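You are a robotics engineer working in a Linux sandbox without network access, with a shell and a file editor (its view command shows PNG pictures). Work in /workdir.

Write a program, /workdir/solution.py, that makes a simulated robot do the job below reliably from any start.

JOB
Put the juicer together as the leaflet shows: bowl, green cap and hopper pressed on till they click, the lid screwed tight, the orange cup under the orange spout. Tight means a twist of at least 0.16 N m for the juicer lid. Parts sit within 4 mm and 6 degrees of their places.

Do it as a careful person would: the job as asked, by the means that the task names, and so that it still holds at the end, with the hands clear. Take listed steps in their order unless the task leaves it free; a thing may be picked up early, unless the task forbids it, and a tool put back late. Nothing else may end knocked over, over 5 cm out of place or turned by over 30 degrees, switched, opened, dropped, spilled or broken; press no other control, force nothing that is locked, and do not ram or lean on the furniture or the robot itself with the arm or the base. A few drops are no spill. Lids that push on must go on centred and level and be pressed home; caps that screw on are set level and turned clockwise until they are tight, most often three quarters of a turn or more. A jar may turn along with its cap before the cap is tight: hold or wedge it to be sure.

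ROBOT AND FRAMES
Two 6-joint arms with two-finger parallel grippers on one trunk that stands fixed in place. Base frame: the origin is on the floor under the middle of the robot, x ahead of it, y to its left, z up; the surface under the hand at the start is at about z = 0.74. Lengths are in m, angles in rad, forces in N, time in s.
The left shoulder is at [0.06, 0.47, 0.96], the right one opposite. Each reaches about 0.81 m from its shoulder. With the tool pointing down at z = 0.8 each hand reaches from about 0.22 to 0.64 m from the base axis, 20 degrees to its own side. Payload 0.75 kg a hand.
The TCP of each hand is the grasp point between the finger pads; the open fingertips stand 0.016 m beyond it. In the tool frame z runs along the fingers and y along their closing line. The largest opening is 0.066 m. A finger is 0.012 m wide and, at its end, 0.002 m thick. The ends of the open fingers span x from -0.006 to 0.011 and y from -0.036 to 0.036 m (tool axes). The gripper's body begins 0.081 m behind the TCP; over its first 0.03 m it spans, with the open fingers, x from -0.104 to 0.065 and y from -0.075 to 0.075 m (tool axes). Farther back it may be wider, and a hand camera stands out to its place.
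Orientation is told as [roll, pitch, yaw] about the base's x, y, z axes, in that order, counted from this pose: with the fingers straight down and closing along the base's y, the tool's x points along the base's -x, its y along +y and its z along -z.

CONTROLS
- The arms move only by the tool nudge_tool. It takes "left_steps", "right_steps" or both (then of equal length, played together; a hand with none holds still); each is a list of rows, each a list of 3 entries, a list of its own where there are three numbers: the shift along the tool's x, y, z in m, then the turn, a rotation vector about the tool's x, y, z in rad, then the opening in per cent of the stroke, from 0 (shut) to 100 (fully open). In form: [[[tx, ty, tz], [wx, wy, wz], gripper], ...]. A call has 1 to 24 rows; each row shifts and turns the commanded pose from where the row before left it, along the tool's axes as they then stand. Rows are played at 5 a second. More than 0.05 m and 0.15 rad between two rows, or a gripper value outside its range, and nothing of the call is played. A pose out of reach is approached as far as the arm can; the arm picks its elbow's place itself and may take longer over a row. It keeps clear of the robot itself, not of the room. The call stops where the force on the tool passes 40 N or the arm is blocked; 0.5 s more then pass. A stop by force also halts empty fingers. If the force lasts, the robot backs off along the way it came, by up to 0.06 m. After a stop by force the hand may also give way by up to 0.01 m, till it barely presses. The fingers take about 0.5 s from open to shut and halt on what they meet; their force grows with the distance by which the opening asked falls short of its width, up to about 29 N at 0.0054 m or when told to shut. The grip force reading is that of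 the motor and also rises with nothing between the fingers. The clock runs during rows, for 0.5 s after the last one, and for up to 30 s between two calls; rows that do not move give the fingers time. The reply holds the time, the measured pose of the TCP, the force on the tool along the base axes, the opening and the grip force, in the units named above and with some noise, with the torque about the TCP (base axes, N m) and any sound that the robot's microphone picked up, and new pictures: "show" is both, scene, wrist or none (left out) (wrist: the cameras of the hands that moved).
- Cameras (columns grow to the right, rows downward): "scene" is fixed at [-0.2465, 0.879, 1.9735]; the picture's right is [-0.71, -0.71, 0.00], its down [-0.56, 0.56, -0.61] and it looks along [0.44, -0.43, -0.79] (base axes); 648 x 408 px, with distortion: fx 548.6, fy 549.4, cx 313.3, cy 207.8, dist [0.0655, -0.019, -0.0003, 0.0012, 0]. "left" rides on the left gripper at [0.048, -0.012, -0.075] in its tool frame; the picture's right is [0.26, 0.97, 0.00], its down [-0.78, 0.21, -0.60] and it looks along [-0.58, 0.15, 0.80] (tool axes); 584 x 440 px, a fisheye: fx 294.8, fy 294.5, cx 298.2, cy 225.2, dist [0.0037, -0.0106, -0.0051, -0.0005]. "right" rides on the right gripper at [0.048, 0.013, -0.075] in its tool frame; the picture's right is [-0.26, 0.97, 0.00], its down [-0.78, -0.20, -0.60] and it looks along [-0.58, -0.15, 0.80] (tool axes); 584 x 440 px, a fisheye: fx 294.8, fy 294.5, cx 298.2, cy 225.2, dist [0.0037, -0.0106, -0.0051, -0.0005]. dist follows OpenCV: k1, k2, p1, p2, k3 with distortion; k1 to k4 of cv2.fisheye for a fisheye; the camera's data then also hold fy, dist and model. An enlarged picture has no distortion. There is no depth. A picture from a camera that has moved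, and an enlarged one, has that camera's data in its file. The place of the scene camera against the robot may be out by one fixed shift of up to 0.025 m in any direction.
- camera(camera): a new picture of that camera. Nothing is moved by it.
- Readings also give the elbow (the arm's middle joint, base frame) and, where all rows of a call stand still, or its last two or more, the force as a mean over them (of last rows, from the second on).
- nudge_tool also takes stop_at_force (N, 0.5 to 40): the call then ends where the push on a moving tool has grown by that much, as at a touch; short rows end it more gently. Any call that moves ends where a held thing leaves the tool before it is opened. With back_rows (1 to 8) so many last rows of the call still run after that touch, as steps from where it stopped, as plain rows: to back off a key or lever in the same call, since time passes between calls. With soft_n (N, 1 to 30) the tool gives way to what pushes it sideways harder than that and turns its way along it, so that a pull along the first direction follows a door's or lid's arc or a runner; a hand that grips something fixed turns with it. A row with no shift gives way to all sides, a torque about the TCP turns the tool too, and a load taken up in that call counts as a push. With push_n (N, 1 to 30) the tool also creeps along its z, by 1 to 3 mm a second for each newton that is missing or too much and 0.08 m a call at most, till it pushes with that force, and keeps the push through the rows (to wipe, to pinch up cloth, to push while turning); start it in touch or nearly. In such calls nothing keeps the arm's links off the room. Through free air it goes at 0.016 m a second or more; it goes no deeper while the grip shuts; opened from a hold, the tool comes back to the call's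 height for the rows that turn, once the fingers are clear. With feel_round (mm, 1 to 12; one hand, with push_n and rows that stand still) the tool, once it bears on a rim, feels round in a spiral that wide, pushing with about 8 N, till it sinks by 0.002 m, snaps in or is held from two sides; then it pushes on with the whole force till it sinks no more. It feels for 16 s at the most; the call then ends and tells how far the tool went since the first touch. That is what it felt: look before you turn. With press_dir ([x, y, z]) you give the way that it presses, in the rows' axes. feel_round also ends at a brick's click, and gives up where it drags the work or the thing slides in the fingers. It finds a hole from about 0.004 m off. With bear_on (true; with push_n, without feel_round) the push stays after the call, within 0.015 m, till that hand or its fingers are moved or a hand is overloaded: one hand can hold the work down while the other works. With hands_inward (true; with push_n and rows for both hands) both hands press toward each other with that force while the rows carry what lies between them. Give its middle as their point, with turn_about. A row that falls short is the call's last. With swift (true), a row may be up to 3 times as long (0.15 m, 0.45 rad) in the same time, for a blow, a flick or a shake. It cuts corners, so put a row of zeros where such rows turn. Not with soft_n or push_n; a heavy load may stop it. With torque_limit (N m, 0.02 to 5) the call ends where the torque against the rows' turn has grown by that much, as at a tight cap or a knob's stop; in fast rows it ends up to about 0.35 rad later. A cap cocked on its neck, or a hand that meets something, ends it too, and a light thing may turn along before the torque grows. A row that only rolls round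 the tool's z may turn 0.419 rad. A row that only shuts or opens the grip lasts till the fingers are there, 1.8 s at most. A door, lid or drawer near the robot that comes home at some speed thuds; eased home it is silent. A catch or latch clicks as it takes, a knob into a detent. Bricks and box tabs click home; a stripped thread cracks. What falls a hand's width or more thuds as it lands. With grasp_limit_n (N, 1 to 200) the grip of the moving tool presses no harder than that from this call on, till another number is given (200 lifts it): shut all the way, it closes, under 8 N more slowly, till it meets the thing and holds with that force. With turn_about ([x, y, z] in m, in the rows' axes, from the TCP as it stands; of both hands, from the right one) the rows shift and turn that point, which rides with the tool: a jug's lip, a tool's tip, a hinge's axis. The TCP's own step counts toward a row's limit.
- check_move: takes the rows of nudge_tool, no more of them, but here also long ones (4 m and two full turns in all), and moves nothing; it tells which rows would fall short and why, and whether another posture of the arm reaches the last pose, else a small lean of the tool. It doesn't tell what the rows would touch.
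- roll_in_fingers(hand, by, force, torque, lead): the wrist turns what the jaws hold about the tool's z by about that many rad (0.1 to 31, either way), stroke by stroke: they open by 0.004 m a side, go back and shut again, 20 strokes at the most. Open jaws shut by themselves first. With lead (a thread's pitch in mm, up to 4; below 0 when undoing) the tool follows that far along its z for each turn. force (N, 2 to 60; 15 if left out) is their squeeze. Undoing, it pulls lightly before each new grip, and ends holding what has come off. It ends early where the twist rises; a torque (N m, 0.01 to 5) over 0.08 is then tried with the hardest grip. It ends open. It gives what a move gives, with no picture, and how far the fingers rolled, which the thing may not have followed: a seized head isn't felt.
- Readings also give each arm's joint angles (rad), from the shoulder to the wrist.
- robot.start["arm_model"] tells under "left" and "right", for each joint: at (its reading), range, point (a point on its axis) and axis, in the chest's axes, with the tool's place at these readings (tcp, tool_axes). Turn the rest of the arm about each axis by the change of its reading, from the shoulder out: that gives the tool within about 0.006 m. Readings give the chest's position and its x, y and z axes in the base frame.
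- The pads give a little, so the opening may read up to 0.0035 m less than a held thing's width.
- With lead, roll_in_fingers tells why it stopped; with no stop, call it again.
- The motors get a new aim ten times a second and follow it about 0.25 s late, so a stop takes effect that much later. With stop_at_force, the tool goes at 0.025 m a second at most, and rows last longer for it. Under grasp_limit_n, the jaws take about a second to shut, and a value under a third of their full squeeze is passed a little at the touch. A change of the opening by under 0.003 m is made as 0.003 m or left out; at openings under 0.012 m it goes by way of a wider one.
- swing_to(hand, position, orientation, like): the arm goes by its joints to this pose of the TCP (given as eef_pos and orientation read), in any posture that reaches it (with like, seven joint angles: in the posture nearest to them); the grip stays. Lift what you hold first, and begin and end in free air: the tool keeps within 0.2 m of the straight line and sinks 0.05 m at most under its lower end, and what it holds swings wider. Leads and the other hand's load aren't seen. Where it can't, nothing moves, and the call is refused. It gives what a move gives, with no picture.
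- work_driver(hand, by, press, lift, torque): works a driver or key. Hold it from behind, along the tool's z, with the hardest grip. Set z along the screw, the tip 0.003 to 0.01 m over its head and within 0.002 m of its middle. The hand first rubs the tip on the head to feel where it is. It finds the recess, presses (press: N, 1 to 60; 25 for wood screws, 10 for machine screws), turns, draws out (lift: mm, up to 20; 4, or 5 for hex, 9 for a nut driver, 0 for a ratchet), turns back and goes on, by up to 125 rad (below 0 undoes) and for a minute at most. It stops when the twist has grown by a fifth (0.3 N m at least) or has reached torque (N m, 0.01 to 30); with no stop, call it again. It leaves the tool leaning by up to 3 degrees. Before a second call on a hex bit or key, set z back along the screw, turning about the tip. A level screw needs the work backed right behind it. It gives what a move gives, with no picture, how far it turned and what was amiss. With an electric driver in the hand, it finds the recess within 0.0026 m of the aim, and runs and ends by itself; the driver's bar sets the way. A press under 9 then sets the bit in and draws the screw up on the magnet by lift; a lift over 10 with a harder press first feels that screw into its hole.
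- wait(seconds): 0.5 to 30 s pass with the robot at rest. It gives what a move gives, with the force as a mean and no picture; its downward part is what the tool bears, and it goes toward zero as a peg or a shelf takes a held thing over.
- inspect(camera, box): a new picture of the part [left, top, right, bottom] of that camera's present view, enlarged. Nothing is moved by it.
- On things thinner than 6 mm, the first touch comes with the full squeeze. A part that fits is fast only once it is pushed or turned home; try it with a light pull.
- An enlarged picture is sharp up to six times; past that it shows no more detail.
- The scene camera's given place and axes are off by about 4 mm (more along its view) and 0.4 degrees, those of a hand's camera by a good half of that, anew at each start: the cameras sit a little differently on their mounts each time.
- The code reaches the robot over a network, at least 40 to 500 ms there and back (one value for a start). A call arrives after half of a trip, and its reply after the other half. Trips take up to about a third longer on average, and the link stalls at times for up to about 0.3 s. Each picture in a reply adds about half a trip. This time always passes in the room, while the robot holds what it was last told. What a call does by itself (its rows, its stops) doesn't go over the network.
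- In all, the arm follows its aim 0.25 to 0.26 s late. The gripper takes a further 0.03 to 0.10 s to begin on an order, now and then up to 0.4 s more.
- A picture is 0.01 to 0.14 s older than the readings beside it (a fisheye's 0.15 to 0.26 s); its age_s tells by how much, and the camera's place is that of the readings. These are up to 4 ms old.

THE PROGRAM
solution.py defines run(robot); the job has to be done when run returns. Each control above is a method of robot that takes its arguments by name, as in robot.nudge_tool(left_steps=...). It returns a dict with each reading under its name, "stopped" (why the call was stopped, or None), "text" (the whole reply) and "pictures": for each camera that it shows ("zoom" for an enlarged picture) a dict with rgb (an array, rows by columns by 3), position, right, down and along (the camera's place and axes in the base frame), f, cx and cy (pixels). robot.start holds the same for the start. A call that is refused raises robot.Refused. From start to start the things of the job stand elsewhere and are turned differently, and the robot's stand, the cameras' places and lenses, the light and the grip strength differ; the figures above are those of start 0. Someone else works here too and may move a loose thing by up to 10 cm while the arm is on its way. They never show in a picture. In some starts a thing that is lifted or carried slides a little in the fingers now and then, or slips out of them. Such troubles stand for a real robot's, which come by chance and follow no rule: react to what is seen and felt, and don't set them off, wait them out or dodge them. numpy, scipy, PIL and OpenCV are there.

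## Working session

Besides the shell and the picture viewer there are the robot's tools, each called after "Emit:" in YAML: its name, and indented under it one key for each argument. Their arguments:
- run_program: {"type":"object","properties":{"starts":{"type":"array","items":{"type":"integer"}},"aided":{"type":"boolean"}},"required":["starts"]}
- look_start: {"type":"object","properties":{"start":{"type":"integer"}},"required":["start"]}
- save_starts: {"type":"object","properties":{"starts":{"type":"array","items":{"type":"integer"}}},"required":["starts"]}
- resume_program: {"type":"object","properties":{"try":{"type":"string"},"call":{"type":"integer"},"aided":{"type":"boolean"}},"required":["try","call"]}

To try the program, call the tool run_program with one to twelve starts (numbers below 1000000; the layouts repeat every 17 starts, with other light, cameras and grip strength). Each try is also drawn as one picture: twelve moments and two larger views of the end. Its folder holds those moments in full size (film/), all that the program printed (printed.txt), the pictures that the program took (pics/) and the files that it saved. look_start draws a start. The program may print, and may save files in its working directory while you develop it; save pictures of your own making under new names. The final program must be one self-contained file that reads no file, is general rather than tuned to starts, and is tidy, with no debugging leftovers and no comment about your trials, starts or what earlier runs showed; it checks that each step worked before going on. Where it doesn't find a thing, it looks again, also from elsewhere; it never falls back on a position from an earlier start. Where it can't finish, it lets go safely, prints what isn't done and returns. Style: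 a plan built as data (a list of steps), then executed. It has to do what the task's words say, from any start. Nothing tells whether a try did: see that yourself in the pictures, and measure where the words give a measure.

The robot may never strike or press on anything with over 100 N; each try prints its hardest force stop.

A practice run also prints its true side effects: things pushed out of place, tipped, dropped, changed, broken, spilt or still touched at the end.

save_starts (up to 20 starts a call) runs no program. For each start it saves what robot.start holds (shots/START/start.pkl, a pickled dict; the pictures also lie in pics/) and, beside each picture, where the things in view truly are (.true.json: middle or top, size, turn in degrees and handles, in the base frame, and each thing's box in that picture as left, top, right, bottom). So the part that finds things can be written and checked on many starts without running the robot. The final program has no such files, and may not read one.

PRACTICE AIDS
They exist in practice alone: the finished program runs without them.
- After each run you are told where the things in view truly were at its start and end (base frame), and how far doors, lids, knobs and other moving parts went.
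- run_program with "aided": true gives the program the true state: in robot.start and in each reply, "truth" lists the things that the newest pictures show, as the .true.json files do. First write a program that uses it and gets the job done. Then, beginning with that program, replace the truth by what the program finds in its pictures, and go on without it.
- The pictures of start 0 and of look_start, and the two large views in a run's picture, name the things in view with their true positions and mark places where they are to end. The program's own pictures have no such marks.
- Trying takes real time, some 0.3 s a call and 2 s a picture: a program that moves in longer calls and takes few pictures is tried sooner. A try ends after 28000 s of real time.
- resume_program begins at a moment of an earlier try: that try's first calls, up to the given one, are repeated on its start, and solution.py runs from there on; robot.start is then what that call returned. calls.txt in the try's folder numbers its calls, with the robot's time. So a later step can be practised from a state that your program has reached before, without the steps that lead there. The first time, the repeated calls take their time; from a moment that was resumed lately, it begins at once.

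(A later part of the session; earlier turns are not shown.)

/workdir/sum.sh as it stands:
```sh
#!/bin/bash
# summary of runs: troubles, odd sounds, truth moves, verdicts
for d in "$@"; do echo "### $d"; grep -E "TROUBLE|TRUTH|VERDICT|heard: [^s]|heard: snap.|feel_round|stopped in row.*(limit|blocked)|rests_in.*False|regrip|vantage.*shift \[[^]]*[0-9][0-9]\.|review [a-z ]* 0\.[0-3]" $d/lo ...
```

```bash
cd /workdir/runs; W=150 ../sum.sh 035_*
```

```text
### 035_start10
  rests_in [214 t=327.2] False 7.4 REL cap est [ 0.2 -0.9  2.4] true [1.2 1.2 0. ] tilt 7
   [215 t=335.1] feel: [-0.0002, 0.0007, -0.0024] | stopped in row 5 (left hand): it sank and bears again, or is held from two sides; the commanded po
  lower [215 t=335.1] {'feel_round': 4} F [ 3.3 -2.7  1. ] w 0.0215
!! TROUBLE wiper the left arm was stopped in row 5 (left hand): the held thing left the tool
!! TROUBLE wiper the left arm was stopped in row 7 (left hand): the held thing left the tool
!! TROUBLE strainer the right arm was stopped in row 7 (right hand): the held thing left the tool
   TRUTH strainer [0.582, -0.107, 0.782] -> [0.534, -0.08, 0.782] yaw -170.0->-171.0 tilt 0
!! TROUBLE strainer the strainer is not where it was
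!! TROUBLE strainer the right arm was stopped in row 18 (right hand): the held thing left the tool
   TRUTH pusher [0.277, 0.142, 0.786] -> [0.265, 0.158, 0.786] yaw 173.0->166.0 tilt 0
!! TROUBLE strainer not found: strainer
!! TROUBLE strainer not found: strainer
!! TROUBLE strainer not found: strainer
!! TROUBLE strainer not found: strainer
VERDICT FAIL ['strainer [-217.   -84.  -142.3] tilt 72', 'auger [-159. -283. -104.] tilt 0', 'lid [  35.   262.  -145.2] tilt 0', 'hopper [  93.  -471
### 035_start11
  vantage [32 t=53.9] 0.11 shift [-40.   0.]
  rests_in [175 t=291.0] False 7.5 REL cap est [-0.5 -1.6  8.3] true [-0.7 -3.4  6. ] tilt 7
   [176 t=295.9] feel: [0.0004, 0.0017, -0.0061] | stopped in row 8 (left hand): it sank and bears again, or is held from two sides; the commanded pos
  lower [176 t=295.9] {'feel_round': 4} F [ 1.7 -1.   3.4] w 0.0216
  rests_in [177 t=295.9] False 7.3 REL cap est [0.1 0.7 2.9] true [ 0.3 -1.4  0. ] tilt 7
VERDICT OK [] snaps 3 t 706.4 base [2, 0] 0d leaf [1, 5] 1d
### 035_start12
  vantage [75 t=119.5] 0.24 shift [-0. 40.]
   TRUTH pulp cup [0.317, -0.189, 0.779] -> [0.304, -0.248, 0.779] yaw 169.0->169.0 tilt 0
!! TROUBLE auger no arm can bring the auger to its place
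!! TROUBLE auger the right arm was stopped in row 5 (right hand): the held thing left the tool
!! TROUBLE auger not found: auger
!! TROUBLE auger not found: auger
!! TROUBLE auger not found: auger
!! TROUBLE auger not found: auger
!! TROUBLE auger not found: auger
VERDICT FAIL ['auger [ -34. -155. -124.] tilt 81', 'lid [  87.   234.  -145.2] tilt 0', 'hopper [ 158.  -469.  -238.2] tilt 0', 'pusher [  -3.  -619. 
### 035_start5
VERDICT OK [] snaps 3 t 637.5 base [3, 2] 1d leaf [1, 5] -0d
### 035_start9
  vantage [54 t=101.6] 0.06 shift [40.  69.3]
  rests_in [189 t=324.6] False 14.6 REL cap est [-0.5  3.2  7.2] true [-2.6  3.9  2. ] tilt 17
  rests_in [197 t=335.1] False 12.3 REL cap est [3.3 4.3 8.8] true [-3.6  3.9 -2. ] tilt 28
   TRUTH base [0.482, 0.207, 0.802] -> [0.476, 0.206, 0.802] yaw -88.0->-91.0 tilt 0
  rests_in [202 t=340.9] False 8.6 REL cap est [-26.7  13.8  18.4] true [-20.2  16.   -3. ] tilt 41
   TRUTH base [0.476, 0.206, 0.802] -> [0.471, 0.213, 0.802] yaw -91.0->-93.0 tilt 0
  rests_in [206 t=346.1] False 7.0 REL cap est [-60.5  29.7  -8.7] true [-49.   25.9 -19. ] tilt 33
   [207 t=349.5] {} heard: pop
   TRUTH base [0.476, 0.212, 0.803] -> [0.481, 0.211, 0.802] yaw -90.0->-88.0 tilt 0
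  rests_in [219 t=362.4] False 3.4 REL cap est [-40.7  42.7 -30.6] true [-21.   17.9  -3. ] tilt 40
!! TROUBLE cap the cap doesn't go into its seat
  rests_in [252 t=404.8] False 4.0 REL cap est [-1.2 -1.   5.7] true [-1.   3.9  8. ] tilt 34
   [253 t=410.1] feel: [-0.0003, 0.0015, -0.0076] | stopped in row 7 (left hand): it sank and bears again, or is held from two sides; the commanded po
  lower [253 t=410.1] {'feel_round': 4} F [-1.6  2.2  4.2] w 0.0198
  rests_in [264 t=425.4] False 3.7 REL cap est [-1.6 -6.4  7.4] true [-20.   22.9  -3. ] tilt 96
!! TROUBLE cap the cap sits badly
   TRUTH cap [0.466, 0.141, 0.872] -> [0.443, 0.105, 0.763] yaw -104.0->-57.0 tilt 90
!! TROUBLE cap the cap is not where it was
!! TROUBLE cap not found: cap
!! TROUBLE cap not found: cap
!! TROUBLE cap not found: cap
!! TROUBLE cap not found: cap
VERDICT FAIL ['cap [ -43.8  -13.1 -115. ] tilt 90', 'wiper [ 173.   406.  -100.3] tilt 0', 'strainer [ 115.  -287.  -100.3] tilt 0', 'auger [ -86. -23
```

```bash
cd /workdir; ls; ls runs | tail -20; cd dev; wc -l geo.py parts.py vis.py find.py kin.py arm.py bench.py plan.py job.py dbg.py
```

```text
dev
mm.py
mont.py
pics
runs
shots
show.sh
solution.py
start0
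sum.sh
v
028_start2
028_start4
029_start4
030_start4
031_start0
031_start4
031_start5
031_start6
031_start7
031_start8
032_start0
033_start0
034_start4
034_start5
034_start7
035_start10
035_start11
035_start12
035_start5
035_start9
  233 geo.py
   50 parts.py
  171 vis.py
   95 find.py
   56 kin.py
  339 arm.py
  227 bench.py
  166 plan.py
  373 job.py
  126 dbg.py
 1836 total
```

```bash
cd /workdir/dev; cat geo.py parts.py vis.py
```

```text
from collections import namedtuple
from functools import cached_property

import cv2
import numpy as np
from scipy.spatial import ConvexHull, cKDTree
from scipy.spatial.transform import Rotation

MM = 0.001
TABLE_Z = 0.74
UP = np.array([0.0, 0.0, 1.0])


# ------------------------------------------------------------------ geometry

def frame(p=(0, 0, 0), w=(0, 0, 0)):
    """A pose from a position and a rotation vector."""
    T = np.eye(4)
    T[:3, :3] = Rotation.from_rotvec(w).as_matrix()
    T[:3, 3] = p
    return T


def turn(yaw):
    return frame(w=(0, 0, yaw))


def inv(T):
    out = np.eye(4)
    out[:3, :3] = T[:3, :3].T
    out[:3, 3] = -T[:3, :3].T @ T[:3, 3]
    return out


def apply(T, points):
    return np.asarray(points) @ T[:3, :3].T + T[:3, 3]


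def rotvec(T):
    return Rotation.from_matrix(T[:3, :3]).as_rotvec()


def unit(v):
    return v / np.maximum(np.linalg.norm(v, axis=-1, keepdims=True), 1e-12)


def yaw_of(T):
    return np.arctan2(T[1, 0], T[0, 0])


# -------------------------------------------------------------------- solids

class Lathe:
    """A solid of revolution; its profile (r, z in mm) runs outward, up and back in."""

    def __init__(self, paint, profile, at=(0, 0), soft=()):
        self.paint = paint
        self.profile = np.array(profile, float) * MM
        self.at = np.array([at[0], at[1], 0]) * MM
        step = np.diff(self.profile, axis=0)
        self.length = np.linalg.norm(step, axis=1)
        self.along = unit(step)
        self.normal = self.along[:, ::-1] * (1, -1)
        self.radius = np.linalg.norm(self.at) + np.linalg.norm(self.profile, axis=1).max()
        self.rims = [k for k, (r, _) in enumerate(self.profile) if r > 0 and k not in soft]

    def edges(self, eye, spacing):
        """Points on the rims and on the outline seen from the eye, with their tangents."""
        points, tangents = [], []
        for r, z in self.profile[self.rims]:
            a = np.linspace(0, 2 * np.pi, max(12, int(2 * np.pi * r / spacing)), endpoint=False)
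            points.append(np.c_[r * np.cos(a), r * np.sin(a), np.full(len(a), z)])
            tangents.append(np.c_[-np.sin(a), np.cos(a), np.zeros(len(a))])
        e = eye - self.at
        for (r, z), (nr, nz), (dr, dz), length in zip(self.profile, self.normal, self.along, self.length):
            cos = (nr * r + nz * (z - e[2])) / (nr * np.hypot(e[0], e[1]) + 1e-12)
            if abs(cos) < 1 and length > spacing:
                s = np.arange(spacing / 2, length, spacing)
                for a in np.arctan2(e[1], e[0]) + np.array([-1, 1]) * np.arccos(cos):
                    t = np.array([dr * np.cos(a), dr * np.sin(a), dz])
                    points.append([r * np.cos(a), r * np.sin(a), z] + s[:, None] * t)
                    tangents.append(np.tile(t, (len(s), 1)))
        if not points:
            return np.zeros((0, 3)), np.zeros((0, 3))
        return np.vstack(points) + self.at, np.vstack(tangents)

    def surface(self, spacing):
        points = []
        for start, along, length in zip(self.profile, self.along, self.length):
            n = max(1, round(length / spacing))
            for r, z in start + along * ((np.arange(n) + 0.5) * length / n)[:, None]:
                a = np.linspace(0, 2 * np.pi, max(3, int(2 * np.pi * r / spacing)), endpoint=False) + 97 * z / MM
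                points.append(np.c_[r * np.cos(a), r * np.sin(a), np.full(len(a), z)])
        return np.vstack(points) + self.at

    def distance(self, points):
        """From each point to the surface; negative inside."""
        p = points - self.at
        d = np.c_[np.hypot(p[:, 0], p[:, 1]), p[:, 2]][:, None] - self.profile[:-1]
        s = np.clip((d * self.along).sum(2), 0, self.length)
        level = np.diff(self.profile[:, 1] > p[:, 2:], axis=1)
        walls = (level & ((d * self.normal).sum(2) * self.normal[:, 0] < 0)).sum(1)
        return np.linalg.norm(d - s[..., None] * self.along, axis=2).min(1) * (-1) ** walls

    def hit(self, eye, rays):
        """How far along each ray (in its own lengths) the solid is first met."""
        e = eye - self.at
        nr, nz = self.normal.T
        u = (self.normal * self.profile[:-1]).sum(1) - nz * e[2]
        v = -nz * rays[:, 2:]
        a = nr ** 2 * (rays[:, :2] ** 2).sum(1, keepdims=True) - v * v
        b = nr ** 2 * (rays[:, :2] @ e[:2])[:, None] - u * v
        c = nr ** 2 * (e[:2] @ e[:2]) - u * u
        root = np.sqrt(np.maximum(b * b - a * c, 0))
        first = np.full(len(rays), np.inf)
        for sign in (-1, 1):
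            t = (-b + sign * root) / np.where(a == 0, 1e-18, a)
            r = np.hypot(e[0] + t * rays[:, :1], e[1] + t * rays[:, 1:2]) - self.profile[:-1, 0]
            z = e[2] + t * rays[:, 2:] - self.profile[:-1, 1]
            s = r * self.along[:, 0] + z * self.along[:, 1]
            on = (t > 0) & (s >= 0) & (s <= self.length) & (np.abs(r * nr + z * nz) < 1e-6)
            first = np.minimum(first, np.where(on, t, np.inf).min(1))
        return first


class Hull:
    """The convex solid round some corner points (mm)."""

    def __init__(self, paint, corners):
        self.paint = paint
        self.corners = np.array(corners, float) * MM
        self.radius = np.linalg.norm(self.corners, axis=1).max()
        hull = ConvexHull(self.corners)
        self.normals, self.offsets = hull.equations[:, :3], -hull.equations[:, 3]
        self.lines = sorted((*sorted(set(hull.simplices[i]) & set(hull.simplices[j])), i, j)
                            for i, others in enumerate(hull.neighbors) for j in others
                            if i < j and self.normals[i] @ self.normals[j] < 0.9999)

    def edges(self, eye, spacing):
        facing = self.normals @ eye > self.offsets
        points, tangents = [], []
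        for a, b, i, j in self.lines:
            if facing[i] != facing[j] or (facing[i] and self.normals[i] @ self.normals[j] < 0.5):
                a, b = self.corners[[a, b]]
                n = max(1, round(np.linalg.norm(b - a) / spacing))
                points.append(a + (b - a) * ((np.arange(n) + 0.5) / n)[:, None])
                tangents.append(np.tile(unit(b - a), (n, 1)))
        return np.vstack(points), np.vstack(tangents)

    def surface(self, spacing):
        low, high = self.corners.min(0), self.corners.max(0)
        counts = np.maximum(2, np.round((high - low) / spacing)).astype(int)
        axes = [a + (b - a) * (np.arange(n) + 0.5) / n for a, b, n in zip(low, high, counts)]
        grid = np.stack(np.meshgrid(*axes), -1).reshape(-1, 3)
        gap = self.offsets - grid @ self.normals.T
        face, depth = gap.argmin(1), gap.min(1)
        points = grid + self.normals[face] * depth[:, None]
        return points[(depth > -spacing / 3) & (depth < spacing) & (self.distance(points) < 1e-6)]

    def distance(self, points):
        return (points @ self.normals.T - self.offsets).max(1)

    def hit(self, eye, rays):
        rate = rays @ self.normals.T
        t = (self.offsets - self.normals @ eye) / np.where(rate == 0, 1e-18, rate)
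        enter = np.where(rate < 0, t, -np.inf).max(1)
        leave = np.where(rate >= 0, t, np.inf).min(1)
        return np.where((enter < leave) & (leave > 0), enter, np.inf)


def box(paint, x, y, z, yaw=0.0):
    return Hull(paint, apply(turn(yaw), [(a, b, c) for a in x for b in y for c in z]))


def ring(paint, inner, outer, low, high, at=(0, 0)):
    return Lathe(paint, [(inner, low), (outer, low), (outer, high), (inner, high), (inner, low)], at, soft=(4,))


def plate(paint, half_x, half_y, radii, height):
    """A slab with rounded corners; radii are those at its +x and -x ends."""
    corners = []
    for k, (sx, sy) in enumerate([(1, 1), (-1, 1), (-1, -1), (1, -1)]):
        r = radii[sx < 0]
        corners += [(sx * (half_x - r) + r * np.cos(a), sy * (half_y - r) + r * np.sin(a), z)
                    for a in np.linspace(k, k + 1, 5) * np.pi / 2 for z in (0, height)]
    return Hull(paint, corners)


def placed(things, T):
    """The things (solids, pose), carried from the frame T into its parent."""
    return [(solids, T @ pose) for solids, pose in things]


def clearness(eye, points, things, margin=0.0006):
    """How well each point is seen from the eye past the things (solids, pose): 1 freely, little through glass, or 0."""
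    out = np.ones(len(points))
    limit = 1 - margin / np.linalg.norm(points - eye, axis=1)
    for solids, pose in things:
        back = inv(pose)
        e = apply(back, eye)
        rays = apply(back, points) - e
        passes = np.linalg.norm(np.cross(unit(rays), e), axis=1)
        for solid in solids:
            near = np.flatnonzero((passes < solid.radius) & (out > 0))
            out[near[solid.hit(e, rays[near]) < limit[near]]] *= 0.25 * (solid.paint == "glass")
    return out


def gap(points, things, far=0.04):
    """The least distance from the points to the things (solids, pose), told up to far."""
    least = far
    for solids, pose in things:
        own = apply(inv(pose), points)
        away = np.linalg.norm(own, axis=1)
        for solid in solids:
            near = away < solid.radius + least
            if near.any():
                least = min(least, solid.distance(own[near]).min())
    return least


def skin(solids, spacing):
    return np.vstack([solid.surface(spacing) for solid in solids])


def finger(side):
    """One finger in the tool frame, with the jaws shut."""
    def section(z, x0, x1, y0, y1):
        return [(x, side * y, z) for x in (x0, x1) for y in (y0, y1)]
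    tip, neck = section(15.2, -1, 8.4, 0, 2.5), section(-20, -13.2, 15.6, 3, 17)
    return [Hull("black", tip + neck),
            Hull("black", neck + section(-34, -19, 19, 4, 23) + section(-46, -25, 28, 4, 25)
                 + section(-57, -29, 29, 4, 25) + section(-80, -20, 22, 4, 25))]
from geo import *


# --------------------------------------------------------------------- parts
# Each part stands on z = 0 with its axis through the origin.

def cup(paint):
    return [Lathe(paint, [(0, 0), (26.5, 0), (30, 78), (27.4, 78), (24, 3), (0, 3)], soft=(4,))]


def cup_ring(x):
    return Lathe("steel", [(33.2, 11.5), (33.2, 18), (30.3, 18), (28.8, 15.5), (28.8, 11.5)], (x, 0), soft=(0, 4))


def prong(side):
    return Hull("black", [(side * x, y, z) for y in (64.8, 72.6)
                          for x, z in ((5.2, 93), (11.9, 93), (5.2, 119), (11.9, 124.6), (8.9, 124.6))])


# In the order in which they are sought: the least mistakable first.
SHAPES = {
    "base": [plate("black", 157.6, 75.8, (59, 36.5), 11.5),
             Lathe("red", [(74.1, 11.5), (75.8, 86), (74, 95.2), (0, 95.2)], soft=(1,)),
             Lathe("black", [(64, 95.2), (64, 105), (61, 105), (59, 102.7), (59, 95.2)]),
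             Lathe("steel", [(6.8, 95.2), (6.8, 122.8), (4.9, 125.3), (0, 125.3)], soft=(0,)),
             cup_ring(118.1), cup_ring(-118.1), prong(1), prong(-1)],
    "bowl": [Lathe("glass", [(9.3, 0), (57, 0), (58, 60), (55, 60), (55, 5.3), (8, 5.3)]),
             box("orange", (56.5, 113.4), (-10.2, 10.2), (13.2, 26.5)),
             Lathe("black", [(5.6, 26.5), (5.6, 35.5), (0, 35.5)], (92, 0)),
             box("black", (-107.5, -56.3), (-15.5, 15.5), (14, 32.2)),
             box("black", (-3.7, 3.7), (57.4, 81.2), (13.7, 43.2))],
    "lid": [ring("black", 59, 62.5, 0, 10),
            Lathe("glass", [(56, 10), (56, 43), (23, 56), (23, 105), (20, 105), (20, 56)], soft=(0,))],
    "wiper": [ring("white", 44.3, 53.6, 0, 6.8), ring("white", 44.3, 50.1, 56, 70)],
    "strainer": [Lathe("black", [(0, 0), (25, 0), (25, 3), (0, 3)]),
                 Lathe("mesh", [(25, 3), (38.6, 72)], soft=(0, 1)),
                 Lathe("black", [(38.6, 72), (49.1, 72), (49.1, 85), (41, 85), (38.6, 72)], soft=(4,))],
    "hopper": [Lathe("red", [(24.5, 0), (27.3, 0), (27.3, 13), (47, 36), (44, 36), (26, 15), (19.5, 15),
                             (19.5, 12), (24.5, 12), (24.5, 0)], soft=(8, 9))],
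    "juice cup": cup("orange"),
    "auger": [Lathe("brown", [(0, 0), (17, 0), (24.5, 22), (28.5, 44), (27.4, 56.5), (10, 69.3), (10, 91.7), (8, 94), (0, 94)],
                    soft=(2, 3))],
    "cap": [Lathe("green", [(0, 0), (11, 0), (11, 20), (9, 22), (0, 22)])],
    "pusher": [Lathe("grey", [(0, 0), (14, 0), (18, 3.5), (18, 45), (24, 45), (24, 49), (11, 49),
                              (13, 88), (10, 92), (0, 92)])],
    "pulp cup": cup("black"),
    "leaflet": [Hull("print", [(x, y + d, z) for x in (-210, 210) for y, z in ((-97, 4), (54, 264)) for d in (0, 2)])],
}
ROUND = set(SHAPES) - {"base", "bowl", "leaflet"}
SKINS = {name: skin(solids, 0.011) for name, solids in SHAPES.items()}
from parts import *


# -------------------------------------------------------------------- vision

def adjoint(T):
    """Carries small motions (shift, turn) from the frame T into its parent."""
    R, p = T[:3, :3], T[:3, 3]
    return np.block([[R, np.cross(p, R.T).T], [np.zeros((3, 3)), R]])


def doubt(T, shift, tilt):
    """The covariance of a pose that is unsure by so much along and about its own axes."""
    A = adjoint(T) * np.r_[np.ones(3) * shift, np.ones(3) * tilt]
    return A @ A.T + 1e-12 * np.eye(6)


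def carried(cov, T):
    """A covariance of small motions, carried from the frame T into its parent."""
    return adjoint(T) @ cov @ adjoint(T).T


def moved(T, twist):
    """The pose T after a small motion that is given in its parent frame."""
    own = adjoint(inv(T)) @ twist
    return T @ frame(own[:3], own[3:])


def difference(T, origin):
    """The small motion, in the parent frame, that takes origin to T."""
    own = inv(origin) @ T
    return adjoint(origin) @ np.r_[own[:3, 3], rotvec(own)]


def camera_pose(picture):
    u, _, v = np.linalg.svd(np.array([picture["right"], picture["down"], picture["along"]]).T)
    T = frame(picture["position"])
    T[:3, :3] = u @ v
    return T


class View:
    """An undistorted picture, as brightness and two colour contrasts on a log scale."""

    def __init__(self, picture):
        self.pose = camera_pose(picture)
        self.f = picture["f"]
        self.centre = np.array([picture["cx"], picture["cy"]])
        self.rgb = picture["rgb"]
        rgb = cv2.GaussianBlur(self.rgb.astype(np.float32), (0, 0), 0.8)
        r, g, b = np.log(rgb + 0.2 * np.percentile(rgb, 75) + 3).transpose(2, 0, 1)
        self.colour = np.dstack([(r + g + b) / 3, 2 * (r - b), 2.5 * (g - (r + b) / 2)]).astype(np.float32)
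        self.size = np.array(self.colour.shape[1::-1])

    def project(self, points):
        return points[..., :2] / np.maximum(points[..., 2:], 1e-3) * self.f + self.centre

    def shows(self, pixels):
        return ((pixels > 2) & (pixels < self.size - 3)).all(-1)

    @cached_property
    def edge_maps(self):
        """Edge strength in eight directions, at half size, for each width of blur."""
        small = cv2.GaussianBlur(self.colour, (0, 0), 0.9)[::2, ::2]
        gx, gy = (cv2.Sobel(small, -1, *d) / 8 for d in ((1, 0), (0, 1)))
        strength = [np.linalg.norm(gx * np.cos(a) + gy * np.sin(a), axis=2) for a in np.arange(8) * np.pi / 8]
        maps = {blur: [] for blur in BLURS}
        for k in range(8):
            g = np.maximum(strength[k] - 1.5 * strength[k - 4], 0).astype(np.float32) ** 2
            g /= g + 0.025 ** 2
            for blur in BLURS:
                peak = cv2.GaussianBlur(g, (0, 0), blur / 2) - cv2.GaussianBlur(g, (0, 0), 4 + blur)
                maps[blur].append(np.pad(peak, 1))
        return {blur: np.array(m) for blur, m in maps.items()}

    def edges_across(self, pixels, normals, reach):
        """Offsets and strengths of the picture's edges along each normal."""
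        d = np.arange(-reach - 1, reach + 1.01, 0.5)
        line = pixels[:, None] + normals[:, None] * d[:, None]
        colour = sum(cv2.remap(self.colour, (line + normals[:, None, ::-1] * (s, -s)).astype(np.float32), None,
                               cv2.INTER_LINEAR, borderMode=cv2.BORDER_REPLICATE) for s in (-1.3, 0, 1.3)) / 3
        g = np.linalg.norm(colour[:, 2:] - colour[:, :-2], axis=2)
        a, b, c = g[:, :-2], g[:, 1:-1], g[:, 2:]
        peak = (b > a) & (b >= c)
        offsets = d[2:-2] + 0.25 * peak * (a - c) / np.minimum(a - 2 * b + c, -1e-9)
        return offsets, peak * b ** 3 / (b ** 3 + 0.035 ** 3)


BLURS = (7, 3.5, 1.8)
Fit = namedtuple("Fit", "pose cov score count")


def outline(view, things, T, blockers):
    """The visible edge points of things at the camera-frame pose T: pixels, normals, rates of change, clearness."""
    points, tangents = [], []
    things = placed(things, T)
    for solids, pose in things:
        spacing = max(4 * pose[2, 3] / view.f, 0.0006)
        for solid in solids:
            p, t = solid.edges(inv(pose)[:3, 3], spacing)
            points.append(apply(pose, p))
            tangents.append(t @ pose[:3, :3].T)
    points, tangents = np.vstack(points), np.vstack(tangents)
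    keep = view.shows(view.project(points)) & (points[:, 2] > 0.02)
    clear = clearness(np.zeros(3), points[keep], things + list(blockers))
    points, tangents, clear = points[keep][clear > 0], tangents[keep][clear > 0], clear[clear > 0]
    pixels = view.project(points)
    normals = unit(view.project(points + 1e-4 * tangents) - pixels)[:, ::-1] * (1, -1)
    by_point = np.zeros((len(points), 2, 3))
    by_point[:, 0, 0] = by_point[:, 1, 1] = 1
    by_point[:, :, 2] = -points[:, :2] / points[:, 2:]
    by_point *= view.f / points[:, 2, None, None]
    return pixels, normals, np.concatenate([by_point, np.cross(points[:, None], by_point)], 2), clear


def search(view, things, T, cov, blockers, keep=3):
    """A few likely poses within the doubt cov, found by a swarm that narrows step by step."""
    pixels, normals, rates, clear = outline(view, things, T, blockers)
    if len(pixels) < 20:
        return []
    rng = np.random.default_rng(0)
    some = np.argsort(rng.random(len(pixels)) / clear)[:220]
    pixels, normals, rates = pixels[some], normals[some], rates[some]
    root = np.linalg.cholesky(cov)
    _, spread, axes = np.linalg.svd(np.einsum("ni,nij->nj", normals, rates) @ root, full_matrices=False)
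    spread, basis = spread / np.sqrt(len(pixels)) + 1e-9, root @ axes.T
    shifts = (rates @ basis).astype(np.float32).reshape(-1, 6) / 2
    bins = np.round(np.arctan2(normals[:, 1], normals[:, 0]) / (np.pi / 8)).astype(int) % 8
    swarm = rng.normal(size=(int(np.clip(3 * spread[0] * spread[1], 600, 12000)), 6)) * [1.4, 1.4, 1, 1, 1, 1]
    for blur in np.repeat([b for b in BLURS if b < 2 * spread[0] or b == BLURS[-1]], 3):
        maps = view.edge_maps[blur]
        at = ((swarm.astype(np.float32) @ shifts.T).reshape(len(swarm), -1, 2) + (pixels / 2 + 1.5)).astype(int)
        score = maps[bins, at[..., 1].clip(0, maps.shape[1] - 1), at[..., 0].clip(0, maps.shape[2] - 1)].mean(1)
        order = np.argsort(-score * np.exp(-0.008 * (swarm ** 2).sum(1)))[:400]
        best = swarm[order]
        apart = np.linalg.norm((best[:, None] - best) * spread, axis=2)
        best = best[np.tril(apart < 1.5 * blur, -1).sum(1) < 6][:60]
        jitter = np.minimum(0.6 * blur / spread, 0.6) * rng.normal(size=(20, len(best), 6))
        swarm = np.vstack([best, (best + jitter).reshape(-1, 6)])
    picked = []
    for z in best:
        if len(picked) < keep and all(np.linalg.norm((z - other) * spread) > 2.5 for other in picked):
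            picked.append(z)
    return [moved(T, basis @ z) for z in picked]


def refine(view, things, T, prior, cov, blockers):
    """Draws the outline on to the nearest edges of the picture."""
    firm = np.linalg.inv(cov)
    for widths in ((3, 2.5, 2, 1.5), (1.5, 1.2, 1, 1, 0.9, 0.9)):
        pixels, normals, rates, clear = outline(view, things, T, blockers)
        if len(pixels) < 20:
            return Fit(prior, cov, 0.0, 0)
        J = np.einsum("ni,nij->nj", normals, rates)
        offsets, strengths = view.edges_across(pixels, normals, int(3 * widths[0]))
        away, twist = difference(T, prior), np.zeros(6)
        for width in widths:
            pull = strengths * np.exp(-0.5 * ((offsets - (J @ twist)[:, None]) / width) ** 2)
            total = pull.sum(1) + 1e-9
            weight = total / (total + 0.25) * min(0.5, 100 / len(J))
            information = J.T @ (J * weight[:, None]) + firm
            twist = np.linalg.solve(information, J.T @ (weight * (pull * offsets).sum(1) / total) - firm @ away)
        T = moved(T, twist)
    away = difference(T, prior)
    return Fit(T, np.linalg.inv(information), np.average(pull.max(1), weights=clear) - 0.002 * away @ firm @ away, len(J))


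def fit(view, things, prior, cov, blockers=()):
    """The camera-frame pose at which the things' edges best match the picture."""
    fits = [refine(view, things, T, prior, cov, blockers) for T in search(view, things, prior, cov, blockers)]
    return max(fits, key=lambda f: f.score, default=Fit(prior, cov, 0.0, 0))
```

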